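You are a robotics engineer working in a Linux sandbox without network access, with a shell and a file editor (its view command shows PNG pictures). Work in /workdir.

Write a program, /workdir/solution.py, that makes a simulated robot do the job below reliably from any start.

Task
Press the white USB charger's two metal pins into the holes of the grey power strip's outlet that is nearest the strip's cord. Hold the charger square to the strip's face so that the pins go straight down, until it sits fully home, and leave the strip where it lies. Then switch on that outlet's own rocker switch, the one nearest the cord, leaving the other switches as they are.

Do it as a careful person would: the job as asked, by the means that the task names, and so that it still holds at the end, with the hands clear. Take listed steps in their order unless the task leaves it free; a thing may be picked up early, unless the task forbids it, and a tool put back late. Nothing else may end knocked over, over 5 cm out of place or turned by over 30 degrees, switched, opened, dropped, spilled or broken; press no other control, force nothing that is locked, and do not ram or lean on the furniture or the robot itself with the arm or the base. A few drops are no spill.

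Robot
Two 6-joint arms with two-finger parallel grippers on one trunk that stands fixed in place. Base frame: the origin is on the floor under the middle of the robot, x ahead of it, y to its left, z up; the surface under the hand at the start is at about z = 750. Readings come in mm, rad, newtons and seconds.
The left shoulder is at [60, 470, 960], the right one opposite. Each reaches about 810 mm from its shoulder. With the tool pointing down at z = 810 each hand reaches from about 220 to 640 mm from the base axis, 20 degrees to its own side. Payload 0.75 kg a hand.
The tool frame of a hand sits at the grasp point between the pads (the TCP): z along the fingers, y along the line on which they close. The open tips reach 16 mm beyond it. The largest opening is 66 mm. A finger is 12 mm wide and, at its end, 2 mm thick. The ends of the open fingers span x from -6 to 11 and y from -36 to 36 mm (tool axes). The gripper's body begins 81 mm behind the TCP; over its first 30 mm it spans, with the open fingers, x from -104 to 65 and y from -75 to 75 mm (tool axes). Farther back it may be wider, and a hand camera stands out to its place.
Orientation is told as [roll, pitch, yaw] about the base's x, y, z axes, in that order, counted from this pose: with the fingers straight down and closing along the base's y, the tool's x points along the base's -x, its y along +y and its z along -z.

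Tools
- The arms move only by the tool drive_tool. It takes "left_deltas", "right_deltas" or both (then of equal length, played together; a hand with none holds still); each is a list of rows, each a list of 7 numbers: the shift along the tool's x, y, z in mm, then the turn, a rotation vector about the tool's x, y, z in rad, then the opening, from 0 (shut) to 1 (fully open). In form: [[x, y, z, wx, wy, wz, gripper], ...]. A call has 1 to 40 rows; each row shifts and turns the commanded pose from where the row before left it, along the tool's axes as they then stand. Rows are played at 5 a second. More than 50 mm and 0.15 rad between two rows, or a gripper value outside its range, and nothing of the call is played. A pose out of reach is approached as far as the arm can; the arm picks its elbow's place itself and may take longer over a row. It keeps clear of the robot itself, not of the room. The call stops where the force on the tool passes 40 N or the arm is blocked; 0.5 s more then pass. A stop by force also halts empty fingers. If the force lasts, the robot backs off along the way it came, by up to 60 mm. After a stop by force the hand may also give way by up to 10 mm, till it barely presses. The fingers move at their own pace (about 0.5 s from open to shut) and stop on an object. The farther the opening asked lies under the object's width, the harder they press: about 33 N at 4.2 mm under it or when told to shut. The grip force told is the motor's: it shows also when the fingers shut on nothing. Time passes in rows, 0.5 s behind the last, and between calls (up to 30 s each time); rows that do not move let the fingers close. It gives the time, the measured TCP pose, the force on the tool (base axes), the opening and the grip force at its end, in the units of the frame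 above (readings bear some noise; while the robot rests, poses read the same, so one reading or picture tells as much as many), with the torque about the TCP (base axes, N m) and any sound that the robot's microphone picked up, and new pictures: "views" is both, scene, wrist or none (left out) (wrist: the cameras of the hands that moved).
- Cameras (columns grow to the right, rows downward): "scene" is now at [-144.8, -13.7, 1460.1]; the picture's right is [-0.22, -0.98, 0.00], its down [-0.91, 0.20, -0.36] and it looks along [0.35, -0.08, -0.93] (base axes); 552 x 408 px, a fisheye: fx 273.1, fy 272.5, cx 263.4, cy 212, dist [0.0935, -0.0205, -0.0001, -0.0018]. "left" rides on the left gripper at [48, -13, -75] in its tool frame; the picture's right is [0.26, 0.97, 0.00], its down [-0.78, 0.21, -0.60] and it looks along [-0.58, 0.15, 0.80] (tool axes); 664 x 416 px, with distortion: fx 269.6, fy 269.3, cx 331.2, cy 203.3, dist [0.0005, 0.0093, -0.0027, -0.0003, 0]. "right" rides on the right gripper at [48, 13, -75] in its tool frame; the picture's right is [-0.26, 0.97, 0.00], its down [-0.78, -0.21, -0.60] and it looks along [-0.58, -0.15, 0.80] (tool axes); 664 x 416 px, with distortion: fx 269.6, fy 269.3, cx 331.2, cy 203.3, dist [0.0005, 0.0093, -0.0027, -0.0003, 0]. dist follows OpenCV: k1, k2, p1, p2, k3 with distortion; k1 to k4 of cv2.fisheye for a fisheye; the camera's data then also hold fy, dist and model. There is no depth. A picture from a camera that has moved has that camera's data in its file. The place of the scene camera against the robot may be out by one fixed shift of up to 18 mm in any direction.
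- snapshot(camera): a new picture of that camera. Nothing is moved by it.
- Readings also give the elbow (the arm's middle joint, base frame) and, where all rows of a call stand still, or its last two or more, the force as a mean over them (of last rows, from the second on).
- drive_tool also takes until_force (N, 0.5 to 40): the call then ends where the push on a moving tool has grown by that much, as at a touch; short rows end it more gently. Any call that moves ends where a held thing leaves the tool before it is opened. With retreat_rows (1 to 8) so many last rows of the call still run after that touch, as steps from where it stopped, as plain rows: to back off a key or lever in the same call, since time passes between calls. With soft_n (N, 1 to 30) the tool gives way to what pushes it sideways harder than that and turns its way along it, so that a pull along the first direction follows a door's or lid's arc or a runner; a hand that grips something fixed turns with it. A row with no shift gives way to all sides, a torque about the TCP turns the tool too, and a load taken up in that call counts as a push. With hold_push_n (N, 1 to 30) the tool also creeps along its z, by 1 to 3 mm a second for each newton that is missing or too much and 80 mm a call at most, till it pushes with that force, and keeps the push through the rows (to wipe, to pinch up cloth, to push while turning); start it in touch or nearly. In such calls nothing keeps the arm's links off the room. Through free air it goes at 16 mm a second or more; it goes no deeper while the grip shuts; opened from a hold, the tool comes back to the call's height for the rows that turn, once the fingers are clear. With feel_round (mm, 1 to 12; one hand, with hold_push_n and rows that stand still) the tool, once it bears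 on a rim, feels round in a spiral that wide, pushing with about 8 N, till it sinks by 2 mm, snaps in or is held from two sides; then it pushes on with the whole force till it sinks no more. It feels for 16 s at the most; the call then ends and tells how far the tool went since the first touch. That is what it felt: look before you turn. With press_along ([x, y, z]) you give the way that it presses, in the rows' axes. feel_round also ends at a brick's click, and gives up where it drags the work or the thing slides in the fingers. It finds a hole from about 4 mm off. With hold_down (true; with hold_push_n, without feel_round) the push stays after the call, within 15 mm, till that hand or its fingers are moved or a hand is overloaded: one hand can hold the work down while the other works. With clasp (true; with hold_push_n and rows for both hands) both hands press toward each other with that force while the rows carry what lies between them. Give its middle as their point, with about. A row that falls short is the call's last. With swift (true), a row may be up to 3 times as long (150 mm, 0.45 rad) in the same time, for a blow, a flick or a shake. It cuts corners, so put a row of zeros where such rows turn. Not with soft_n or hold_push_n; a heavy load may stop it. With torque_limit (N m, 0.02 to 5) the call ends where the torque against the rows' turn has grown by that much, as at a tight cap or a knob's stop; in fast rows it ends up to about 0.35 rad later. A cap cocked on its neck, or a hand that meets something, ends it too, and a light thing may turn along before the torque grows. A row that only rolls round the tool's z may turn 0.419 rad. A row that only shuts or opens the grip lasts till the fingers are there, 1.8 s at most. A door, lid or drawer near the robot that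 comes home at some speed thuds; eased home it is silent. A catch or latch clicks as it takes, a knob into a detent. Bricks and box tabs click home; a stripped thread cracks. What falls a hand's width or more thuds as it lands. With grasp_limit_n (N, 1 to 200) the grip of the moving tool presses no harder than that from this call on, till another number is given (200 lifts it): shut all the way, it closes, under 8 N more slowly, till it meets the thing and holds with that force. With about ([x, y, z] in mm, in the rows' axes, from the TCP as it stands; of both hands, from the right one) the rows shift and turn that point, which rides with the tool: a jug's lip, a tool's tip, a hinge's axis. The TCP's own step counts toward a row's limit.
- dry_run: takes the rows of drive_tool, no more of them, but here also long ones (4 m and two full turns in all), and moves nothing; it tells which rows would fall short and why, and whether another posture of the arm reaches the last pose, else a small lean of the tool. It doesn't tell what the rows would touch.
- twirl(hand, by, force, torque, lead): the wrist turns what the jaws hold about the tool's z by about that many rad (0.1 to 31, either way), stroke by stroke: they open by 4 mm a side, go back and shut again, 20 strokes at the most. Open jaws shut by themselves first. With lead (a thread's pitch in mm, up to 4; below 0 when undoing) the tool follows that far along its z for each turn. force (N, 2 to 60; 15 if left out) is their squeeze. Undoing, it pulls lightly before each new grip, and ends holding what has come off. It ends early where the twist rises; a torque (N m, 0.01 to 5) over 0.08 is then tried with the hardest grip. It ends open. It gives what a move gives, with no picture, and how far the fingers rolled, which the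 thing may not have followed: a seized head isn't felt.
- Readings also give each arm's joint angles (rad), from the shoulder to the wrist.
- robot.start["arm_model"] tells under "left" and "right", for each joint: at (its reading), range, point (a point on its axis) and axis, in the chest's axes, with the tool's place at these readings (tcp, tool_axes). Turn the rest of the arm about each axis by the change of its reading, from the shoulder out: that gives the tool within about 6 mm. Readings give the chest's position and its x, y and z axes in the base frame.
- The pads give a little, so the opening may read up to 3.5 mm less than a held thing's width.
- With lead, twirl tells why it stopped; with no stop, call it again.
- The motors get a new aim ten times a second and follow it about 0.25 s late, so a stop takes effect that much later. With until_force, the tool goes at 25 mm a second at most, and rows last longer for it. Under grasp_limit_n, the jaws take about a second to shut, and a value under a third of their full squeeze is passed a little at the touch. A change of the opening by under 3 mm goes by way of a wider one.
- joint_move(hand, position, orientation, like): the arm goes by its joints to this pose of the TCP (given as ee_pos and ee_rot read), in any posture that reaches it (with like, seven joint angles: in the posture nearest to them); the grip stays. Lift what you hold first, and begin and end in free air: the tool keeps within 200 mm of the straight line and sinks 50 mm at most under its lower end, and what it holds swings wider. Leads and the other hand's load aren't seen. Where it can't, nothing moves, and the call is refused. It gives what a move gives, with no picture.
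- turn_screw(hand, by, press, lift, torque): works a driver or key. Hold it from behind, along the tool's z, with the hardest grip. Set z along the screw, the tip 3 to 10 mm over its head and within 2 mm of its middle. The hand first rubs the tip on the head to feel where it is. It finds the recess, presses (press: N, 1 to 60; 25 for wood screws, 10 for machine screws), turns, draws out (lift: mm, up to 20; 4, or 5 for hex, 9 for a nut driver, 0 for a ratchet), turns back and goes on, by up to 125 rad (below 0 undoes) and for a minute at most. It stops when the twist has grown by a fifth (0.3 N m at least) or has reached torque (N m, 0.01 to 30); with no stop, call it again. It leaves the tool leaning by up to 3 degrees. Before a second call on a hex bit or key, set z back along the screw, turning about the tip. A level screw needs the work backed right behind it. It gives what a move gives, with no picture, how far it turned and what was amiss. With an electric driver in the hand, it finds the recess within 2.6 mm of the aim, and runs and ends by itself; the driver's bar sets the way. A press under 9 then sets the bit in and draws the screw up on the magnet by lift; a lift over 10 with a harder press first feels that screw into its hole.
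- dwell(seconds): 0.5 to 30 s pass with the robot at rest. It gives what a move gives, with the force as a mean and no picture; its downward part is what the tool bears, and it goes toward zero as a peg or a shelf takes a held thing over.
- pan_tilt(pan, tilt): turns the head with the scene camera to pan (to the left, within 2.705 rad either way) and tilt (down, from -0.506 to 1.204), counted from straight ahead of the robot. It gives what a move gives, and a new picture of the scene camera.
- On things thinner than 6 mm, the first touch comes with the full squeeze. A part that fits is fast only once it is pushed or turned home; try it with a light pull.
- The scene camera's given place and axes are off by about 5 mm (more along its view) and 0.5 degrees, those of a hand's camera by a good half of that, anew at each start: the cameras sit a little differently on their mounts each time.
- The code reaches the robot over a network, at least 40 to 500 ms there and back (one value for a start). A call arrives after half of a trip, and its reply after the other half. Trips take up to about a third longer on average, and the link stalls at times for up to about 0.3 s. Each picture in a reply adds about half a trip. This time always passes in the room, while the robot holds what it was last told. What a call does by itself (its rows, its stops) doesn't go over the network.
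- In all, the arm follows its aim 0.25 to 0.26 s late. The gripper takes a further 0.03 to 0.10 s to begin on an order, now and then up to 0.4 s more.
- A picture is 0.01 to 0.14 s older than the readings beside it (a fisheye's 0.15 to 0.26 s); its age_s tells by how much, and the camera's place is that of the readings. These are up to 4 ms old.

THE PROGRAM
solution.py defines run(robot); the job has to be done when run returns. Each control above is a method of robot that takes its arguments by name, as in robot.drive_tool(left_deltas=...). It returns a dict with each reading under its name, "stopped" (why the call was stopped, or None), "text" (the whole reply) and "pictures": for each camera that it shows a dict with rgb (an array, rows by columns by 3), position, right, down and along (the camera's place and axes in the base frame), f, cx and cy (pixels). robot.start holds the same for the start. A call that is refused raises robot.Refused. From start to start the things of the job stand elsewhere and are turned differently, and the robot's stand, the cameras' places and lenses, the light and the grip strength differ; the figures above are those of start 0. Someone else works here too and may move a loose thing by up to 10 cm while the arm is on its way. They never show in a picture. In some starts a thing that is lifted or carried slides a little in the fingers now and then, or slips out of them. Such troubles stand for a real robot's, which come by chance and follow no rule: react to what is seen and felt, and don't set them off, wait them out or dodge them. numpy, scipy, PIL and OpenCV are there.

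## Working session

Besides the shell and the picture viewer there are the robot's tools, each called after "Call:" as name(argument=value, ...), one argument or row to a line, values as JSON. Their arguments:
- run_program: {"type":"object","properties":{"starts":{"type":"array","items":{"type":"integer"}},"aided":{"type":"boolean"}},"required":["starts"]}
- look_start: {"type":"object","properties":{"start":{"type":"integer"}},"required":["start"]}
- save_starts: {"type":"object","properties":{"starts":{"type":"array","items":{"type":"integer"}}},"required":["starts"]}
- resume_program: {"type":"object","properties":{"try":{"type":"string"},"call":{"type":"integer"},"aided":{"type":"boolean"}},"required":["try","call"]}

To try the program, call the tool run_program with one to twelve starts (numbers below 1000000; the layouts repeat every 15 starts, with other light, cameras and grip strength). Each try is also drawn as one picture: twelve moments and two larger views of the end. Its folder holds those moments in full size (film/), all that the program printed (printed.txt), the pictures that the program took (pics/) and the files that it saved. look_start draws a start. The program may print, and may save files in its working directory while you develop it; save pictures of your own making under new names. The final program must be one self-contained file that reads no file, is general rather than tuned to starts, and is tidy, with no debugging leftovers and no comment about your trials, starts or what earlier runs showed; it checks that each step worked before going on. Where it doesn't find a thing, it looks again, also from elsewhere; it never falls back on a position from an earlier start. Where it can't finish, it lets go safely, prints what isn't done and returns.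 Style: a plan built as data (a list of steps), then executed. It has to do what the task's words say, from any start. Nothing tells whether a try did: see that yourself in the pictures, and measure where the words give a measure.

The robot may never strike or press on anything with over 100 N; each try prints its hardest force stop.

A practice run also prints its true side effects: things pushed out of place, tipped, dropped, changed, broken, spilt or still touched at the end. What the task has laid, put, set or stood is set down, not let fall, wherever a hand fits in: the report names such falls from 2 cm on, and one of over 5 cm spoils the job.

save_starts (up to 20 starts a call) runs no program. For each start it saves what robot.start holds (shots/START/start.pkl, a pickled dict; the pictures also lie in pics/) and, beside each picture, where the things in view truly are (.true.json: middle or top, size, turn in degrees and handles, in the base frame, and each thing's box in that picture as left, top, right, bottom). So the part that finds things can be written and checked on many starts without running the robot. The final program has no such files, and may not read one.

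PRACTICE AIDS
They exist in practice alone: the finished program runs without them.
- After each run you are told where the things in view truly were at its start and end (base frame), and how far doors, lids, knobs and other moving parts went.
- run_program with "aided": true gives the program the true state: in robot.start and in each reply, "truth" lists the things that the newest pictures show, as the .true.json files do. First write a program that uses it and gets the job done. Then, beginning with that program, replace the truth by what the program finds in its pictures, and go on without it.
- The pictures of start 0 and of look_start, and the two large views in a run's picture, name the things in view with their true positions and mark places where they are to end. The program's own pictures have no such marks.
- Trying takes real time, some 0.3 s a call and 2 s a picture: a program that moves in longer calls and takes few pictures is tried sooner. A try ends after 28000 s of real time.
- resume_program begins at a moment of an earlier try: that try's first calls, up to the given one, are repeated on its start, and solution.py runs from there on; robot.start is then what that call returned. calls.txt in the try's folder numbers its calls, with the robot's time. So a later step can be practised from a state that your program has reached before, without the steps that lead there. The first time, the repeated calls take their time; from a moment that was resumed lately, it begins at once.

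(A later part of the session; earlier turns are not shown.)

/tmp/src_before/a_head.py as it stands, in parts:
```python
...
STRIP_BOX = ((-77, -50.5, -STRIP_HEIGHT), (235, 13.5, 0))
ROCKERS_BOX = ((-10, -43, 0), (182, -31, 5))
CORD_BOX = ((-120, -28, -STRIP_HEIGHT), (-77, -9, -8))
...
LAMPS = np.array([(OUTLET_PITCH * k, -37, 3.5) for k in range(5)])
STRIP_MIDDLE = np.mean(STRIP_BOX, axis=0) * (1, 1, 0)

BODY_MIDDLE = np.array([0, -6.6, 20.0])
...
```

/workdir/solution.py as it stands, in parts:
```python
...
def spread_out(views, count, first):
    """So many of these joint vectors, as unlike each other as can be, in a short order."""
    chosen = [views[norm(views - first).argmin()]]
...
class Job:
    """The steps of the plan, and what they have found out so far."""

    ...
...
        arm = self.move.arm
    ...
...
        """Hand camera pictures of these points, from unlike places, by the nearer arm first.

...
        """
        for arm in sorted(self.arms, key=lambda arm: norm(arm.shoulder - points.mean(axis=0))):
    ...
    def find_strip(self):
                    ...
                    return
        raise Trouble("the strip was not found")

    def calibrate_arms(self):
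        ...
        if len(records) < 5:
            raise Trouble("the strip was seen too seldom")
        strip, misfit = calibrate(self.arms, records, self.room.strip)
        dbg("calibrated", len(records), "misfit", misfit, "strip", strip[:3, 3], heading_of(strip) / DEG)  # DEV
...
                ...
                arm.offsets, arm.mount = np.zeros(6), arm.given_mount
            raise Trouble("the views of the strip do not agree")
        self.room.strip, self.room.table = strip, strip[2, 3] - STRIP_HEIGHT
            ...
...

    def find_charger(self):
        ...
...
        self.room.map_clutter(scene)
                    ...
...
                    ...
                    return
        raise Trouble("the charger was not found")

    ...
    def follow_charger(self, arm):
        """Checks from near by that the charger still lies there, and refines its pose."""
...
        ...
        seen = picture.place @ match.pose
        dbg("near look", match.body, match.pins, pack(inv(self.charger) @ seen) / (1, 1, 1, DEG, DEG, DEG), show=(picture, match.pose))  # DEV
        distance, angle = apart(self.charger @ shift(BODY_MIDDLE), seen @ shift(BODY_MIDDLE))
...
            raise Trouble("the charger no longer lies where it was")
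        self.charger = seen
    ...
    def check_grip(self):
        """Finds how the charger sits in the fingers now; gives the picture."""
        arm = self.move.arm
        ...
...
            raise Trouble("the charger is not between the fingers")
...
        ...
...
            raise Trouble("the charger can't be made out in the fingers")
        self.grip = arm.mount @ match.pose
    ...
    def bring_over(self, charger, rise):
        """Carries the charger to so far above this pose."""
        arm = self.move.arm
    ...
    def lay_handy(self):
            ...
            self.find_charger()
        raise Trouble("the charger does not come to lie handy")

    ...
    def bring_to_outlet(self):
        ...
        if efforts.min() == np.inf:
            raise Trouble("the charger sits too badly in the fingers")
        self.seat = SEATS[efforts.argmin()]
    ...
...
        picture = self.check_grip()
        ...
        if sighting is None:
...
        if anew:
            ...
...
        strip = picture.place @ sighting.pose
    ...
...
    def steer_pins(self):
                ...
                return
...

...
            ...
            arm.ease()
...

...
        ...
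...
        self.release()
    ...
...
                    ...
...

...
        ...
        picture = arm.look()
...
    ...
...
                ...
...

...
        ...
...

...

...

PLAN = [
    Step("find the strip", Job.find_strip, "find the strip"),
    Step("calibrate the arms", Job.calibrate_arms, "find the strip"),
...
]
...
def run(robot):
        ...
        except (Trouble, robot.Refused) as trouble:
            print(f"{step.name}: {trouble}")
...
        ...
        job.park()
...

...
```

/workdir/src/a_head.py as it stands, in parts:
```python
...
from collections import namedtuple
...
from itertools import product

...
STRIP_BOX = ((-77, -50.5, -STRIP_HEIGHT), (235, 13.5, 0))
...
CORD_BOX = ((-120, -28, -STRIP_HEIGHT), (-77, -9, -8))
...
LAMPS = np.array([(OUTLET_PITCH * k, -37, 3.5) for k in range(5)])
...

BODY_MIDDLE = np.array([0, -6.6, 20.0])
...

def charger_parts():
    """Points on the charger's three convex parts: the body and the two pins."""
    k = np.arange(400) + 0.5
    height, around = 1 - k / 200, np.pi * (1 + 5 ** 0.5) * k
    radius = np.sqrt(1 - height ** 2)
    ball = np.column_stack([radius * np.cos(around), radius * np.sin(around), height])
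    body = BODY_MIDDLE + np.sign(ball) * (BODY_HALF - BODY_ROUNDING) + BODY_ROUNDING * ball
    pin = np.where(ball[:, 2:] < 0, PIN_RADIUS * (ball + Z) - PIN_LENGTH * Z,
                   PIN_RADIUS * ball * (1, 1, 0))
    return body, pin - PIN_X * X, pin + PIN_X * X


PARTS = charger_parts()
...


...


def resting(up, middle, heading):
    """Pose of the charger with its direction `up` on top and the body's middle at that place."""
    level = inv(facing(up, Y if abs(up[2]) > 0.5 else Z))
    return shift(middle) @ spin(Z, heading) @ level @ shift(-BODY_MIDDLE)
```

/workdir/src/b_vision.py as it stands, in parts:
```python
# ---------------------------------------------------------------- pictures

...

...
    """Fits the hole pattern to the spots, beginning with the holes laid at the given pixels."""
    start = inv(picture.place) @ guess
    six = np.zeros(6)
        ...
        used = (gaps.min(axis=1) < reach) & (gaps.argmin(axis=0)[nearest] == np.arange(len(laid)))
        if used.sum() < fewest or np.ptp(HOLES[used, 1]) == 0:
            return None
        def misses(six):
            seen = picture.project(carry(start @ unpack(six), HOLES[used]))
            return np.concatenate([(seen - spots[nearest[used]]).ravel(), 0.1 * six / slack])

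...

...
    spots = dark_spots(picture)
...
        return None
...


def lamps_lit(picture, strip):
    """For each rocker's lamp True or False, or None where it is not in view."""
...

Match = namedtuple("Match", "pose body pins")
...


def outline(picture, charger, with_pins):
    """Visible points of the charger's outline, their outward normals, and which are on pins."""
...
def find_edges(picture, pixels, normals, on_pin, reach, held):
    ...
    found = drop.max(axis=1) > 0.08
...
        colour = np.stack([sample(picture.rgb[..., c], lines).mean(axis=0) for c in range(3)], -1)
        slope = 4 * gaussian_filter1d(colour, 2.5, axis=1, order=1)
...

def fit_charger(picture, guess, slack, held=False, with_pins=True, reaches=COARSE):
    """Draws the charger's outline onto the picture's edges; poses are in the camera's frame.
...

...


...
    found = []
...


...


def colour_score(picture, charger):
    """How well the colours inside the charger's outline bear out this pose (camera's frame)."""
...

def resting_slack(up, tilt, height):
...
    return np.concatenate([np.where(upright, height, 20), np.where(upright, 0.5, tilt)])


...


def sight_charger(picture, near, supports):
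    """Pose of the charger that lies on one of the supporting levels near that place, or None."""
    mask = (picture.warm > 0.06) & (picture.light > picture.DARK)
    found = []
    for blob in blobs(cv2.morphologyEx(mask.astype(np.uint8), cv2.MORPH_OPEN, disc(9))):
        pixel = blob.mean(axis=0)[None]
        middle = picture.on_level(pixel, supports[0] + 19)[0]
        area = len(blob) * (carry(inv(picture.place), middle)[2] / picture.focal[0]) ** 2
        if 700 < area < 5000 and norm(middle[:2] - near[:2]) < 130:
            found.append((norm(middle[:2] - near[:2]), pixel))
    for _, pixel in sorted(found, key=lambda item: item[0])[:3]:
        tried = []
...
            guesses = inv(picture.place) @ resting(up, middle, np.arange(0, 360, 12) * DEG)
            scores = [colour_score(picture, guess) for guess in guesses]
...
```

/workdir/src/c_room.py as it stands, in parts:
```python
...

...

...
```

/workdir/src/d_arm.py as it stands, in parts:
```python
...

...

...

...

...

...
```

```bash
cd /workdir; diff -r src /tmp/src_before && echo same; python3 - <<'E'
import re
def sub(f,a,b):
    s=open(f).read();assert s.count(a)==1,(f,a,s.count(a));open(f,'w').write(s.replace(a,b))
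A,B,C,D,E_=['src/'+n for n in ('a_head.py','b_vision.py','c_room.py','d_arm.py','e_plan.py')]

# ---- head
sub(A,'ROCKERS_BOX = ((-10, -43, 0), (182, -31, 5))','ROCKERS_BOX = ((-10, -43, 0), (182, -31, 5.5))')
sub(A,'STRIP_MIDDLE = np.mean(STRIP_BOX, axis=0) * (1, 1, 0)\n','ROCKER_END = np.array([5.5, -37, 3.0])  # where the rocker is pressed, as it stands once it is on\nROCKER_TILT = 11 * DEG\n')
s=open(A).read()
s=s[:s.index('def resting(')]+'''def charger_parts():
    """Points on the charger's three convex parts: the body and the two pins."""
    k = np.arange(400) + 0.5
    height, around = 1 - k / 200, np.pi * (1 + 5 ** 0.5) * k
    radius = np.sqrt(1 - height ** 2)
    ball = np.column_stack([radius * np.cos(around), radius * np.sin(around), height])
    body = BODY_MIDDLE + np.sign(ball) * (BODY_HALF - BODY_ROUNDING) + BODY_ROUNDING * ball
    pin = np.where(ball[:, 2:] < 0, PIN_RADIUS * (ball + Z) - PIN_LENGTH * Z,
                   PIN_RADIUS * ball * (1, 1, 0))
    return body, pin - PIN_X * X, pin + PIN_X * X


PARTS = charger_parts()
CHARGER_POINTS = np.vstack(PARTS)
PIN_TIPS = np.array([(-PIN_X, 0, -PIN_LENGTH), (PIN_X, 0, -PIN_LENGTH)])
UPS = (Y, -Y, X, -X, -Z)  # the charger's directions that point up when it lies flat
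PROPPED = np.array([0, 0.5, 0.866])  # the same when it rests on its pins and an edge


def middle_height(up):
    """Height of the body's middle over the ground when the charger's direction `up` is on top."""
    return ((BODY_MIDDLE - CHARGER_POINTS) @ up).max()


def resting(up, middle, heading):
    """Pose of the charger with its direction `up` on top and the body's middle at that place."""
    level = inv(facing(up, Y if abs(up[2]) > 0.5 else Z))
    return shift(middle) @ spin(Z, heading) @ level @ shift(-BODY_MIDDLE)


'''
open(A,'w').write(s)

# ---- vision
s=open(B).read()
i,j=s.index('def charger_parts'),s.index('def outline')
s=s[:i]+s[j:]
open(B,'w').write(s)
sub(B,'''def fit_strip(picture, spots, guess, laid):
    """Fits the hole pattern to the spots, beginning with the holes laid at the given pixels."""
''','''def fit_strip(picture, spots, guess, laid, slack=(99, 99, 99, 0.3, 0.3, 0.3), fewest=6):
    """Fits the hole pattern to the spots, beginning with the holes laid at the given pixels."""
''')
sub(B,'if used.sum() < 6 or np.ptp','if used.sum() < fewest or np.ptp')
sub(B,'ravel(), 0.3 * six[3:]])','ravel(), 0.1 * six / slack])')
sub(B,'''def lamps_lit(''','''def track_strip(picture, expected):
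    """The same for a strip that lies within some millimetres of the expected pose."""
    spots = dark_spots(picture)
    if len(spots) < 4:
        return None
    guesses = shift(list(product(range(-7, 8), range(-7, 8), [0]))) @ expected
    laid = picture.see(carry(guesses, HOLES))
    best = np.minimum(norm(laid[:, :, None] - spots).min(axis=2), 4).sum(axis=1).argmin()
    return fit_strip(picture, spots, guesses[best], laid[best], (4, 4, 1.5, 0.01, 0.01, 0.02), 4)


def lamps_lit(''')
s=open(B).read()
s=s[:s.index('def colour_score')]+'''def merit(match):
    return match.body + 0.5 * match.pins


def slid_poses(picture, guess, axis, count):
    """The likeliest poses to which the charger may have slid, across this axis and round it."""
    maps = np.log(picture.light + 15), picture.warm * (picture.light > picture.DARK)
    slopes = np.array([np.gradient(cv2.GaussianBlur(image, (0, 0), 1.5))[::-1] for image in maps])
    steps = np.array(list(product(np.arange(-12, 12.1, 1.5), repeat=2)))
    steps = steps @ (guess @ facing(axis, np.roll(axis, 1) + 0.1))[:3, :2].T
    found = []
    for angle in np.arange(-32, 33, 4) * DEG:
        turned = guess @ shift(BODY_MIDDLE) @ spin(axis, angle) @ shift(-BODY_MIDDLE)
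        points, normals, on_pin = outline(picture, turned, True)
        poses = shift(steps) @ turned
        pixels = np.round(picture.project(carry(poses, points))).astype(int)
        x, y = np.moveaxis(np.clip(pixels, 0, np.array(picture.light.shape[::-1]) - 1), -1, 0)
        light, warm = np.einsum("mdsp,pd->msp", slopes[..., y, x], normals) / 0.03
        scores = np.where(on_pin, np.clip(-warm / 3, 0, 1), np.minimum(np.hypot(light, warm), 1))
        found.append((scores.mean(axis=1).max(), poses[scores.mean(axis=1).argmax()]))
    return [charger for _, charger in sorted(found, key=lambda item: -item[0])[:count]]


def refit_charger(picture, guess, axis, slack, held=False):
    """Fits the charger where it was, or else where it may have slid to."""
    match = fit_charger(picture, guess, slack, held, reaches=FINE)
    if match.body > 0.85 and match.pins > 0.6:
        return match
    return max(match, *(fit_charger(picture, slid, slack, held, reaches=FINE)
                        for slid in slid_poses(picture, guess, axis, 4)), key=merit)


'''+s[s.index('def colour_score'):s.index('def resting_slack')]+'''def resting_slack(up, tilt, height):
    upright = abs(up) > 0.7
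    return np.concatenate([np.where(upright, height, 20), np.where(upright, 0.5, tilt)])


def sight_plugged(picture, strip):
    """Best match for the charger standing in the outlet, at any depth and either way round."""
    return max((fit_charger(picture, strip @ seat @ shift(height * Z), (0.5, 0.5, 5, 0.02, 0.02, 0.01),
                            with_pins=False, reaches=FINE)
                for seat, height in product(SEATS, np.arange(0, PIN_LENGTH, 2))), key=merit)


def sight_charger(picture, near, supports):
    """Pose of the charger that lies on one of the supporting levels near that place, or None."""
    mask = (picture.warm > 0.06) & (picture.light > picture.DARK)
    found = []
    for blob in blobs(cv2.morphologyEx(mask.astype(np.uint8), cv2.MORPH_OPEN, disc(9))):
        pixel = blob.mean(axis=0)[None]
        middle = picture.on_level(pixel, supports[0] + 19)[0]
        area = len(blob) * (carry(inv(picture.place), middle)[2] / picture.focal[0]) ** 2
        if 700 < area < 5000 and norm(middle[:2] - near[:2]) < 130:
            found.append((norm(middle[:2] - near[:2]), pixel))
    for _, pixel in sorted(found, key=lambda item: item[0])[:3]:
        tried = []
        for level, up in product(supports, (*UPS, PROPPED)):
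            middle = picture.on_level(pixel, level + middle_height(up))[0]
            guesses = inv(picture.place) @ resting(up, middle, np.arange(0, 360, 12) * DEG)
            scores = [colour_score(picture, guess) for guess in guesses]
            tried += [(fit_charger(picture, guesses[k], resting_slack(up, 0.02, 1.0)), up)
                      for k in np.argsort(scores)[-3:]]
        tried = sorted(tried, key=lambda item: -merit(item[0]))[:5]
        matches = [refit_charger(picture, match.pose, up, resting_slack(up, 0.02, 1.0))
                   for match, up in tried]
        if max(map(merit, matches)) < 1.0:
            matches += [fit_charger(picture, match.pose, (20, 20, 20, 0.5, 0.5, 0.5))
                        for match in matches]
        best = max(matches, key=merit)
        dbg("   sighted", [(round(m.body, 2), round(m.pins, 2)) for m in matches], show=(picture, best.pose), quiet=True)  # DEV
        if best.body > 0.6 and best.pins > 0.4:
            return picture.place @ best.pose
    return None


'''
open(B,'w').write(s)
sub(B,'Match = namedtuple("Match", "pose body pins")\n','Match = namedtuple("Match", "pose body pins")\nCOARSE, FINE = (10, 7, 5, 3, 2, 2, 2), (3, 2, 2, 2)  # pixels within which edges are sought, in turn\n')
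sub(B,'with_pins=True, reaches=(10, 7, 5, 3, 2, 2, 2)):','with_pins=True, reaches=COARSE):')
sub(B,'    if reach <= 2:\n','    if reach in FINE:\n')
sub(E_,'SEATS = (pose(), spin(Z, np.pi))  # the two ways in which the pins fit the outlet\n','')
sub(A,'PROPPED = ','SEATS = np.array([pose(), spin(Z, np.pi)])  # the two ways in which the pins fit the outlet\nPROPPED = ')
sub(E_,'room.strip @ np.array(SEATS) @ tool','room.strip @ SEATS @ tool')
sub(E_,'abs(up) @ BODY_HALF * Z','middle_height(up) * Z')
sub(C,'carry(charger, np.vstack(PARTS))','carry(charger, CHARGER_POINTS)')

# ---- arm
sub(D,'''        (16, 6, 2), (4, 10, 6), (-10, 15, 10), (-30, 23, 16), (-52, 30, 22), (-80, 24, 22))
        for x, side, depth in product((-half_width, half_width), (-1, 1), (0, thickness))])
''','''        (16, 6, 2), (4, 10, 6), (-10, 15, 10), (-20, 19, 13), (-30, 23, 16), (-52, 30, 22),
        (-80, 24, 22)) for side in (-1, 1) for x, depth in (
            (0, thickness), *product((-half_width, half_width), (0, thickness)))])
''')
sub(D,'''    def views(self''','''    def bear(self, target, point, force):
        """Goes straight toward a pose, set to bear down with this force at a point of the tool."""
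        path = self.line(target, 1.5)
        way = np.clip((path[-1] - self.joints) * self.LEVER / 0.5, -1, 1)
        down, up = self.lag
        path = path + (up + down + way * (up - down)) / 2 + self.strain(self.joints, point, -force * Z)
        self.follow([*path, path[-1], path[-1]])

    def press(self, target, point, most, force=0.0):
        """Presses a point of the tool down toward where the target pose has it.

        The force is raised wherever the point stalls, up to `most`.
        """
        for _ in range(20):
            height = (carry(self.tool, point) - carry(target, point))[2]
            self.bear(shift(max(height - 3, 0) * Z) @ target, point, force)
            left = (carry(self.tool, point) - carry(target, point))[2]
            dbg("     press", force, carry(self.tool, point) - carry(target, point), self.reply[self.name + "_force"], [l for l in self.reply["text"].split("\\n") if "sound" in l or "click" in l], quiet=True)  # DEV
            if height - left < 0.8:
                if force >= most:
                    return
                force = min(force + (1.5 if force < 3 else 3), most)

    def ease(self):
        """Takes the force off, staying in place."""
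        self.follow(np.linspace(self.aim, self.joints + self.lag.mean(axis=0), 4)[1:])

    def rise(self, height):
        self.glide(shift(height * Z) @ self.tool, within=6, tries=3)

    def views(self''')

# ---- plan
s=open(E_).read().rstrip()+'''


def plan_poke(arms, room, target, normal, steepest):
    """Arm, tool pose and point of the shut fingertips with which to press on a spot of a face."""
    lean, around, roll = np.array(list(product(
        np.arange(0, steepest + 1, 10), range(0, 360, 15), range(0, 360, 30)))).T * DEG
    tools = spin(Z, around) @ spin(Y, lean) @ spin(Z, roll) @ facing(-Z, Y)
    corners = box_corners(((-6, -2, 16), (6, 2, 16)))
    weights = np.exp(-carry(tools, corners) @ normal)
    points = weights @ corners / weights.sum(axis=1, keepdims=True)
    tools = shift(target) @ tools @ shift(-points)
    efforts = np.array([arm.effort(room, shift(9 * Z) @ tools, 0.0, LIFT)[0] for arm in arms])
    efforts += (lean / (35 * DEG)) ** 2
    if body_distance(carry(inv(room.charger), target)) > 3:
        beside = body_distance(carry(inv(room.charger) @ tools, hand_points(0.0))).min(axis=1)
        efforts += np.where(beside > 4, 10 / np.maximum(beside - 2, 2), np.inf)
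    arm, k = np.unravel_index(efforts.argmin(), efforts.shape)
    if efforts[arm, k] == np.inf:
        raise Trouble("neither hand can press there")
    dbg("poke", arms[arm].name, efforts[arm, k], "lean", lean[k] / DEG, (inv(room.strip) @ tools[k])[:3, [0, 2]].T.ravel(), points[k])  # DEV
    return arms[arm], tools[k], points[k]


'''
open(E_,'w').write(s)
E
cat > src/f_job.py <<'E'
# ---------------------------------------------------------------- the job

SEARCH_PLACES = [np.array([x, y, TABLE_Z + 20.0]) for x in (420, 560, 290) for y in (0, -170, 170)]
HOME_WITHIN = 0.8


def spread_out(views, count, first):
    """So many of these joint vectors, as unlike each other as can be, in a short order."""
    chosen = [views[norm(views - first).argmin()]]
    while len(chosen) < count:
        unlike = norm((views[:, None] - chosen) * (3, 3, 3, 1, 2, 0.7)).min(axis=1)
        chosen.append(views[unlike.argmax()])
    tour = [chosen.pop(0)]
    while chosen:
        tour.append(chosen.pop(norm(np.array(chosen) - tour[-1]).argmin()))
    return tour


def square_round(place, half):
    return place + box_corners(((-half, -half, 0), (half, half, 0)))


class Job:
    """The steps of the plan, and what they have found out so far."""

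    def __init__(self, robot):
        self.robot, self.room = robot, Room()
        self.arms = [Arm(robot, name) for name in ("left", "right")]
        self.arms_out = list(self.arms)
        self.spotted = None  # where the scene camera showed the strip when it was found
        self.scene_error = np.zeros(3)
        self.charger = None  # pose in which it last rested
        self.move = self.seat = self.home = self.lamps = None
        self.grip = None  # pose of the held charger in the tool frame

    @property
    def face(self):
        return self.room.table + STRIP_HEIGHT

    def in_outlet(self, charger):
        tips = carry(inv(self.room.strip) @ charger, PIN_TIPS)
        return tips[:, 2].max() < -1 and norm(tips[:, :2].mean(axis=0)) < 4

    def plugged_in(self):
        return self.grip is None and self.in_outlet(self.charger)

    # clearing the view

    def free_hand(self):
        """Leaves a held charger in the outlet if its pins are in, else lays it back."""
        arm = self.move.arm
        arm.ease()
        if self.holding() and not self.in_outlet(arm.tool @ self.grip):
            arm.rise(15)
            self.move = self.move._replace(hold=self.move.hold._replace(tool=inv(self.grip)))
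            self.lay_down(self.charger)
        else:
            self.release()

    def park(self, but=None):
        if self.grip is not None:
            self.free_hand()
        for arm in self.arms_out:
            if arm is not but:
                rest = shift((300, -450 * arm.sign, 1035)) @ facing(-Z, Y)
                if arm.tool[2, 3] < self.face + 40:
                    arm.rise(LIFT)
                arm.travel(self.room, arm.postures(rest)[0])
                arm.follow([arm.joints])
        if but and but not in self.arms_out:
            but.drive(np.zeros((1, 6)))
            but.aim = but.joints
        self.arms_out = [but] if but else []

    # looking

    def scene(self):
        self.park()
        data = self.robot.pan_tilt(pan=0, tilt=1.0)["pictures"]["scene"]
        return Picture(data, shift(-self.scene_error) @ camera_place(data))

    def pictures_of(self, points, elevations, distances, count, good=None):
        """Hand camera pictures of these points, from unlike places, by the nearer arm first.

        `good` tells which of several camera positions will do.
        """
        for arm in sorted(self.arms, key=lambda arm: norm(arm.shoulder - points.mean(axis=0))):
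            views = arm.views(self.room, points, elevations, distances)
            if good:
                views = views[good(carry(arm.tool_at(views), arm.mount[:3, 3]))]
            if len(views):
                self.park(but=arm)
                arm.set_gap(FULL_GAP)
                for joints in spread_out(views, count, np.median(views, axis=0)):
                    arm.travel(self.room, joints)
                    yield arm.look()

    def find_strip(self):
        scene = self.scene()
        self.room.strip = None
        self.room.map_clutter(scene)
        self.spotted = spot_strip(scene, self.face - STRIP_HEIGHT / 2)
        for place in ([] if self.spotted is None else [self.spotted]) + SEARCH_PLACES:
            for picture in self.pictures_of(square_round(place, 40), (60, 75), (260, 300), 2):
                sighting = sight_strip(picture, self.face)
                if sighting is not None and sighting.holes.sum() >= (12 if self.home is not None else 13):
                    strip = picture.place @ sighting.pose
                    self.room.strip = flat_pose(*strip[:2, 3], self.face, heading_of(strip))
                    return
        raise Trouble("the strip was not found")

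    def calibrate_arms(self):
        records = []
        for arm in self.arms_out + [arm for arm in self.arms if arm not in self.arms_out]:
            views = arm.views(self.room, carry(self.room.strip, HOLES), (40, 55, 70), (180, 225, 280))
            if len(views):
                self.park(but=arm)
                arm.set_gap(FULL_GAP)
                for joints in spread_out(views, 6, arm.joints):
                    arm.travel(self.room, joints)
                    sighting = sight_strip(arm.look(), self.face, self.room.strip)
                    if sighting is not None and sighting.holes.sum() >= 11:
                        records.append((arm, arm.joints, sighting))
        if len(records) < 5:
            raise Trouble("the strip was seen too seldom")
        strip, misfit = calibrate(self.arms, records, self.room.strip)
        dbg("calibrated", len(records), "misfit", misfit, "strip", strip[:3, 3], heading_of(strip) / DEG)  # DEV
        for arm in self.arms: dbg(arm.name, arm.offsets / DEG, pack(inv(arm.given_mount) @ arm.mount) / (1, 1, 1, DEG, DEG, DEG), quiet=True)  # DEV
        if misfit > 6:
            for arm in self.arms:
                arm.offsets, arm.mount = np.zeros(6), arm.given_mount
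            raise Trouble("the views of the strip do not agree")
        self.room.strip, self.room.table = strip, strip[2, 3] - STRIP_HEIGHT
        middle = carry(strip, np.mean(STRIP_BOX, axis=0))
        if self.spotted is not None and norm(self.spotted - middle) < 35:
            self.scene_error += (self.spotted - middle) * (1, 1, 0)
            self.spotted = middle
        dbg("scene error", self.scene_error, quiet=True)  # DEV

    def find_charger(self):
        scene = self.scene()
        spotted = spot_strip(scene, self.face - STRIP_HEIGHT / 2)
        if spotted is not None and self.spotted is not None and norm(spotted - self.spotted) > 15:
            raise Trouble("the strip has been moved")
        self.room.map_clutter(scene)
        outlet = [] if self.home is None else [carry(self.room.strip, BODY_MIDDLE)]
        for place in spot_chargers(scene, self.room.table + 19)[:3] + outlet + SEARCH_PLACES:
            for picture in self.pictures_of(square_round(place, 22), (65, 78), (170, 210), 2):
                self.charger = sight_charger(picture, place, (self.room.table, self.face))
                if outlet and norm(place - outlet[0]) < 60:
                    match = sight_plugged(picture, inv(picture.place) @ self.room.strip)
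                    dbg("plugged?", match.body, show=(picture, match.pose))  # DEV
                    if match.body > 0.75:
                        self.charger = picture.place @ match.pose
                if self.charger is not None:
                    dbg("charger", carry(self.charger, BODY_MIDDLE), "up", self.charger[2, :3], "pins", -self.charger[:3, 2], "scene", place)  # DEV
                    self.room.charger = self.charger
                    self.room.map_clutter(scene, self.charger)
                    return
        raise Trouble("the charger was not found")

    # carrying

    def follow_charger(self, arm):
        """Checks from near by that the charger still lies there, and refines its pose."""
        picture, up = arm.look(), self.charger[2, :3]
        match = refit_charger(picture, inv(picture.place) @ self.charger, up, resting_slack(up, 0.02, 2.0))
        seen = picture.place @ match.pose
        dbg("near look", match.body, match.pins, pack(inv(self.charger) @ seen) / (1, 1, 1, DEG, DEG, DEG), show=(picture, match.pose))  # DEV
        distance, angle = apart(self.charger @ shift(BODY_MIDDLE), seen @ shift(BODY_MIDDLE))
        if match.body < 0.6 or distance > 12 or angle > 12 * DEG:
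            raise Trouble("the charger no longer lies where it was")
        self.charger = seen

    def holding(self):
        return self.move.arm.opening == 0 and self.move.arm.gap > 2 * BODY_HALF[0] - 7

    def check_grip(self):
        """Finds how the charger sits in the fingers now; gives the picture."""
        arm = self.move.arm
        picture = arm.look()
        if not self.holding():
            raise Trouble("the charger is not between the fingers")
        closing = np.round(self.move.hold.tool[:3, 1])
        match = refit_charger(picture, inv(arm.mount) @ self.grip, closing, (6, 6, 6, 0.2, 0.1, 0.1), True)
        dbg("grip", arm.gap, match.body, match.pins, pack(self.move.hold.tool @ arm.mount @ match.pose) / (1, 1, 1, DEG, DEG, DEG), show=(picture, match.pose))  # DEV
        if match.body < 0.5:
            raise Trouble("the charger can't be made out in the fingers")
        self.grip = arm.mount @ match.pose
        return picture

    def take(self):
        arm, hold, _ = self.move
        self.park(but=arm)
        arm.set_gap(hold.gap)
        self.room.charger = self.charger
        arm.travel(self.room, arm.effort(self.room.bare(), (self.charger @ hold.tool)[None], hold.gap, LIFT)[1][0])
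        for height in (LIFT, 20):
            arm.glide(shift(height * Z) @ self.charger @ hold.tool, within=2)
            self.follow_charger(arm)
        arm.glide(self.charger @ hold.tool, within=1.5)
        self.grip, self.room.charger = inv(arm.tool) @ self.charger, None
        arm.set_gap(0)
        arm.rise(25)
        self.check_grip()

    def bring_over(self, charger, rise):
        """Carries the charger to so far above this pose."""
        arm = self.move.arm
        _, joints = arm.effort(self.room, (charger @ inv(self.grip))[None], arm.gap, rise)
        arm.travel(self.room, joints[0], carry(self.grip, CHARGER_POINTS[::10]))

    def release(self):
        arm, hold, _ = self.move
        if self.holding():
            self.charger = self.room.charger = arm.tool @ self.grip
        self.grip = None
        arm.set_gap(hold.gap)
        arm.rise(LIFT)

    def lay_down(self, place):
        arm = self.move.arm
        self.bring_over(place, 30)
        self.check_grip()
        tool = place @ self.move.hold.tool
        drop = (carry(tool @ self.grip, CHARGER_POINTS)[:, 2].min()
                - carry(place, CHARGER_POINTS)[:, 2].min())
        arm.glide(shift((8 - drop) * Z) @ tool, within=3)
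        arm.glide(shift((-0.5 - drop) * Z) @ tool, within=2, tries=3)
        self.release()

    def lay_handy(self):
        for _ in range(5):
            self.move = plan_move(self.arms, self.room.bare(), self.charger)
            dbg("move", self.move.arm.name, (self.charger @ self.move.hold.tool)[:3, 2], self.move.hold.gap, self.move.hold.drawback, None if self.move.place is None else (carry(self.move.place, BODY_MIDDLE), -self.move.place[:3, 2]))  # DEV
            if self.move.place is None:
                return
            self.take()
            self.lay_down(self.move.place)
            self.find_charger()
        raise Trouble("the charger does not come to lie handy")

    # plugging in

    def bring_to_outlet(self):
        efforts = seat_efforts(self.move.arm, self.room, inv(self.grip))
        dbg("seats", efforts)  # DEV
        if efforts.min() == np.inf:
            raise Trouble("the charger sits too badly in the fingers")
        self.seat = SEATS[efforts.argmin()]
        self.bring_over(self.room.strip @ self.seat, PIN_LENGTH + HOVER)

    def sight_outlet(self, anew=False):
        """Looks at pins and holes; gives how far each pin's tip is from the mouth of its hole."""
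        picture = self.check_grip()
        sighting = track_strip(picture, self.room.strip)
        if sighting is None:
            raise Trouble("the strip is not seen where it was")
        if anew:
            other = sight_strip(picture, self.face)
            if not sighting.holes[:3].any() or other and other.holes.sum() > sighting.holes.sum() + 1:
                raise Trouble("the outlet is not seen where it was")
        strip = picture.place @ sighting.pose
        dbg("outlet", sighting.holes.sum(), pack(inv(self.room.strip) @ strip) / (1, 1, 1, DEG, DEG, DEG), show=(picture, inv(self.move.arm.mount) @ self.grip, sighting.pose))  # DEV
        self.room.strip = flat_pose(*strip[:2, 3], self.face, heading_of(strip))
        self.home = strip @ self.seat
        off = inv(self.home) @ self.move.arm.tool @ self.grip
        dbg("   tips", carry(off, -PIN_LENGTH * Z), pack(off)[3:] / DEG)  # DEV
        return carry(off, PIN_TIPS) - PIN_TIPS * (1, 1, 0)

    def tool_for(self, height):
        """The tool's pose that holds the charger square and this far above its home."""
        return self.home @ shift(height * Z) @ inv(self.grip)

    def steer_pins(self):
        arm = self.move.arm
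        if self.sight_outlet()[:, 2].min() < 5:
            arm.rise(12)
        arm.glide(self.tool_for(PIN_LENGTH + 11), within=1.5)
        self.sight_outlet(anew=True)
        for allowed in (0.7, 0.7, 0.9, 1.1, 1.5):
            arm.glide(self.tool_for(PIN_LENGTH + 3), within=0.7, tries=4)
            tips = self.sight_outlet()
            if norm(tips[:, :2]).max() < allowed and tips[:, 2].max() < 5:
                return
        raise Trouble("the pins do not come to stand over the holes")

    def set_pins(self):
        arm = self.move.arm
        arm.press(self.tool_for(-1), self.grip[:3, 3], 6)
        if self.sight_outlet()[:, 2].max() > -2:
            arm.ease()
            raise Trouble("the pins did not find the holes")

    def press_in(self):
        arm = self.move.arm
        arm.press(self.tool_for(-1), self.grip[:3, 3], 14, force=6)
        self.sight_outlet()
        arm.ease()
        if not self.in_outlet(arm.tool @ self.grip):
            raise Trouble("the pins are not in the outlet")
        self.release()

    # pressing with the fingertips

    def inspect(self):
        """Looks from the rockers' side; notes the lamps and gives the charger's height over home."""
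        strip = self.room.strip
        points = carry(strip, np.vstack([HOLES, LAMPS, box_corners(((-16, -26, 40), (16, 26, 40)))]))
        for picture in self.pictures_of(points, (35, 45, 55), (170, 200, 240, 280), 2,
                                        lambda eyes: carry(inv(strip), eyes)[:, 1] < -70):
            sighting = track_strip(picture, strip)
            if sighting is not None and sighting.holes.sum() >= 10:
                match = sight_plugged(picture, sighting.pose)
                self.lamps = lamps_lit(picture, picture.place @ sighting.pose)
                seen = picture.place @ sighting.pose
                dbg("inspect", sighting.holes.sum(), pack(inv(strip) @ seen) / (1, 1, 1, DEG, DEG, DEG), match.body, (inv(sighting.pose) @ match.pose)[:3, 3], self.lamps, show=(picture, match.pose, sighting.pose))  # DEV
                if match.body > 0.6 and self.lamps[0] is not None:
                    self.room.strip = flat_pose(*seen[:2, 3], self.face, heading_of(seen))
                    sitting = inv(sighting.pose) @ match.pose
                    self.charger = self.room.charger = self.room.strip @ sitting
                    return sitting[2, 3]
        raise Trouble("the charger is not seen in the outlet")

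    def poke(self, spot, normal, force, steepest):
        """Presses with the shut fingertips on a spot of a face, both told in the strip frame."""
        strip = self.room.strip
        arm, tool, point = plan_poke(self.arms, self.room, carry(strip, spot), strip[:3, :3] @ normal,
                                     steepest)
        self.park(but=arm)
        arm.set_gap(0)
        arm.travel(self.room, arm.effort(self.room, (shift(9 * Z) @ tool)[None], 0.0, LIFT)[1][0])
        arm.glide(shift(25 * Z) @ tool, within=2)
        picture = arm.look()
        dbg("before poke", show=(picture, inv(picture.place) @ self.charger, inv(picture.place) @ strip))  # DEV
        arm.glide(shift(7 * Z) @ tool, within=1)
        arm.press(shift(-1 * Z) @ tool, point, force)
        dbg("poked", carry(inv(strip) @ arm.tool, point), show=(arm.look(), None))  # DEV
        arm.ease()
        arm.rise(LIFT)

    def seat_fully(self):
        for force in (18, 22, None):
            if self.inspect() < HOME_WITHIN:
                return
            if force:
                back = carry(inv(self.room.strip) @ self.charger, (0, -3, 2 * BODY_HALF[2]))
                self.poke(back * (1, 1, 0) + 2 * BODY_HALF[2] * Z, Z, force, 30)
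        raise Trouble("the charger does not go fully home")

    def switch_on(self):
        for force in (6, 10, 15):
            if not self.lamps[0]:
                self.poke(ROCKER_END, spin(Y, ROCKER_TILT)[:3, 2], force, 50)
                self.inspect()
        if not self.lamps[0]:
            raise Trouble("the outlet's lamp stays dark")


# ---------------------------------------------------------------- the plan

Step = namedtuple("Step", "name action back_to needless", defaults=[None])

PLAN = [
    Step("find the strip", Job.find_strip, "find the strip"),
    Step("calibrate the arms", Job.calibrate_arms, "find the strip"),
    Step("find the charger", Job.find_charger, "find the strip"),
    Step("lay the charger handy", Job.lay_handy, "find the charger", Job.plugged_in),
    Step("take the charger", Job.take, "find the charger", Job.plugged_in),
    Step("bring it to the outlet", Job.bring_to_outlet, "find the charger", Job.plugged_in),
    Step("steer the pins over the holes", Job.steer_pins, "find the charger", Job.plugged_in),
    Step("set the pins into the holes", Job.set_pins, "steer the pins over the holes", Job.plugged_in),
    Step("press the charger in", Job.press_in, "find the charger", Job.plugged_in),
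    Step("see that it sits fully home", Job.seat_fully, "find the charger"),
    Step("switch the outlet on", Job.switch_on, "find the charger"),
    Step("withdraw the hands", Job.park, "withdraw the hands"),
]
MOST_TROUBLES = 12


def run(robot):
    job = Job(robot)
    names, at, troubles = [step.name for step in PLAN], 0, 0
    job, at = resumed(job, robot, names)  # DEV
    while at < len(PLAN) and troubles < MOST_TROUBLES:
        step = PLAN[at]
        if checkpoint(job, step.name): return  # DEV
        try:
            if not (step.needless and step.needless(job)):
                step.action(job)
            at += 1
        except (Trouble, robot.Refused) as trouble:
            print(f"{step.name}: {trouble}")
            dbg("TROUBLE", trouble, quiet=True)  # DEV
            at, troubles = names.index(step.back_to), troubles + 1
    if at < len(PLAN):
        job.park()
        print("Not done:", "; ".join(names[at:]))
E
python3 - <<'E'
f='/workdir/src/c_room.py';s=open(f).read()
s=s.replace('''    def map_clutter(self''','''    def bare(self):
        """The same room without the charger."""
        room = copy(self)
        room.charger = None
        return room

    def map_clutter(self''');open(f,'w').write(s)
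f='/workdir/src/a_head.py';s=open(f).read()
s=s.replace('from itertools','from copy import copy\nfrom itertools');open(f,'w').write(s)
E
python3 dev/build.py && cat > dev/t6.py <<'E'
exec(open('/workdir/dev/t_vision.py').read())
def dbg(*a,**k): print('   ',*a)
for s in range(15):
    r=pickle.load(open(f'/workdir/shots/{s}/start.pkl','rb'));T=truth(s);S=true_strip(T)
    arms=[Arm(Fake(r),n) for n in ('left','right')]
    room=Room();room.strip=S
    print(s,S[:2,3],round(heading_of(S)/DEG))
    for seat in SEATS[:1+(s==14)]:
        room.charger=S@seat
        for spot,n,st in ((ROCKER_END,spin(Y,ROCKER_TILT)[:3,2],50),(np.array([0,-3,40]),Z,30)):
            t=time.time()
            try: plan_poke(arms,room,carry(S,spot),S[:3,:3]@n,st)
            except Trouble as e: print(e)
    pts=carry(S, np.vstack([HOLES, LAMPS, box_corners(((-16, -26, 40), (16, 26, 40)))]))
    print('    views',[ (len(v),(carry(inv(S),carry(a.tool_at(v),a.mount[:3,3]))[:,1]<-70).sum()) for a in arms for v in [a.views(room,pts,(35,45,55),(170,200,240,280))]],round(time.time()-t,1))
E
python3 dev/t6.py
```

```text
same
0 [298.84  -2.84] 45
    poke right 3.170853219368217 lean 20.0 [-1.    0.    0.    0.    0.34 -0.94] [ 4.9  -1.17 16.  ]
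    poke right 0.923278083844067 lean 0.0 [-0.71  0.71  0.    0.    0.   -1.  ] [ 0.  0. 16.]
    views [(147, np.int64(6)), (111, np.int64(41))] 0.4
1 [338.29 -32.02] -2
    poke right 3.17107810033671 lean 20.0 [-1.   -0.03  0.   -0.01  0.34 -0.94] [ 4.89 -1.16 16.  ]
    poke right 0.9125320852761488 lean 0.0 [-1.   -0.03  0.    0.    0.   -1.  ] [ 0.  0. 16.]
    views [(118, np.int64(5)), (106, np.int64(70))] 0.4
2 [393.26 125.54] -21
    poke left 3.285092120832182 lean 20.0 [-0.98 -0.08 -0.17  0.14  0.31 -0.94] [ 5.83 -0.98 16.  ]
    poke left 0.8786345413194732 lean 0.0 [-0.93 -0.36  0.    0.    0.   -1.  ] [ 0.  0. 16.]
    views [(129, np.int64(30)), (53, np.int64(53))] 0.3
3 [376.65 179.77] -20
    poke left 3.2150606040078173 lean 20.0 [-0.98 -0.06 -0.17  0.14  0.31 -0.94] [ 5.83 -0.99 16.  ]
    poke left 0.8500760766537633 lean 0.0 [-0.94 -0.34  0.    0.    0.   -1.  ] [ 0.  0. 16.]
    views [(152, np.int64(39)), (37, np.int64(37))] 0.2
4 [357.82 139.38] -17
    poke left 3.196487775838923 lean 20.0 [-0.99 -0.01 -0.17  0.16  0.3  -0.94] [ 5.83 -1.01 16.  ]
    poke left 0.8576093029731525 lean 0.0 [-0.96 -0.29  0.    0.    0.   -1.  ] [ 0.  0. 16.]
    views [(146, np.int64(31)), (58, np.int64(58))] 0.3
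5 [358.57  84.19] 18
    poke right 3.3475767274436583 lean 20.0 [-1.    0.05  0.    0.02  0.34 -0.94] [ 4.89 -1.2  16.  ]
    poke left 0.8865186870495384 lean 0.0 [-0.95  0.31  0.    0.    0.   -1.  ] [ 0.  0. 16.]
    views [(144, np.int64(9)), (65, np.int64(42))] 0.3
6 [319.55 277.27] -53
    poke left 3.2105172173860566 lean 20.0 [-0.99  0.12  0.    0.04  0.34 -0.94] [ 4.88 -1.23 16.  ]
    poke left 0.8574865437194104 lean 0.0 [-0.6 -0.8  0.   0.   0.  -1. ] [ 0.  0. 16.]
    views [(184, np.int64(71)), (30, np.int64(30))] 0.3
7 [302.36  89.53] 25
    poke right 3.298773855473579 lean 20.0 [-0.98 -0.06 -0.17  0.14  0.31 -0.94] [ 5.83 -0.99 16.  ]
    poke left 0.8616977630125429 lean 0.0 [-0.91  0.42  0.    0.    0.   -1.  ] [ 0.  0. 16.]
    views [(152, np.int64(10)), (81, np.int64(45))] 0.3
8 [310.06 113.36] 29
    poke left 3.2633207548957563 lean 20.0 [-1.   -0.02  0.   -0.01  0.34 -0.94] [ 4.9  -1.16 16.  ]
    poke left 0.8537762219188773 lean 0.0 [-0.87  0.48  0.    0.    0.   -1.  ] [ 0.  0. 16.]
    views [(158, np.int64(18)), (74, np.int64(38))] 0.3
9 [344.8   30.57] 16
    poke right 3.176964281303256 lean 20.0 [-1.    0.02  0.    0.01  0.34 -0.94] [ 4.9  -1.18 16.  ]
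    poke left 0.926983257519061 lean 0.0 [-0.96  0.28  0.    0.    0.   -1.  ] [ 0.  0. 16.]
    views [(139, np.int64(9)), (89, np.int64(54))] 0.4
10 [287.31  35.19] 12
    poke right 3.1910524415139445 lean 20.0 [-1.   -0.05  0.   -0.02  0.34 -0.94] [ 4.89 -1.15 16.  ]
    poke left 0.8887845455318135 lean 0.0 [-0.98  0.21  0.    0.    0.   -1.  ] [ 0.  0. 16.]
    views [(131, np.int64(9)), (93, np.int64(59))] 0.4
11 [444.22 -24.14] -5
    poke right 3.2449687975184287 lean 20.0 [-0.98 -0.06 -0.17  0.14  0.31 -0.94] [ 5.83 -0.99 16.  ]
    poke right 1.078316171342579 lean 10.0 [-0.77  0.64  0.    0.11  0.13 -0.98] [ 0.   -0.67 16.  ]
    views [(101, np.int64(7)), (87, np.int64(59))] 0.2
12 [337.58 119.91] -4
    poke left 3.2570479041914284 lean 20.0 [-0.98 -0.04 -0.17  0.15  0.31 -0.94] [ 5.83 -1.   16.  ]
    poke left 0.8588235665312327 lean 0.0 [-1.   -0.07  0.    0.    0.   -1.  ] [ 0.  0. 16.]
    views [(149, np.int64(26)), (55, np.int64(54))] 0.3
13 [436.37 188.67] -28
    poke left 3.1727964081472946 lean 20.0 [-1.    0.03  0.    0.01  0.34 -0.94] [ 4.89 -1.19 16.  ]
    poke left 0.8712288120126221 lean 0.0 [-0.88 -0.47  0.    0.    0.   -1.  ] [ 0.  0. 16.]
    views [(128, np.int64(38)), (26, np.int64(26))] 0.3
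14 [251.78  43.14] 52
    poke right 3.2883080954176904 lean 20.0 [-0.99  0.12  0.    0.04  0.34 -0.94] [ 4.88 -1.23 16.  ]
    poke left 0.8717739595212929 lean 0.0 [-0.62  0.79  0.    0.    0.   -1.  ] [ 0.  0. 16.]
    poke left 2.031328797670972 lean 10.0 [-0.99 -0.14  0.   -0.02  0.17 -0.98] [ 4.87 -0.56 16.  ]
    poke left 0.8717739595212929 lean 0.0 [-0.62  0.79  0.    0.    0.   -1.  ] [ 0.  0. 16.]
    views [(165, np.int64(16)), (95, np.int64(36))] 0.4
```

```bash
cd /workdir
python3 dev/build.py --quiet
```

```text
(no output)
```

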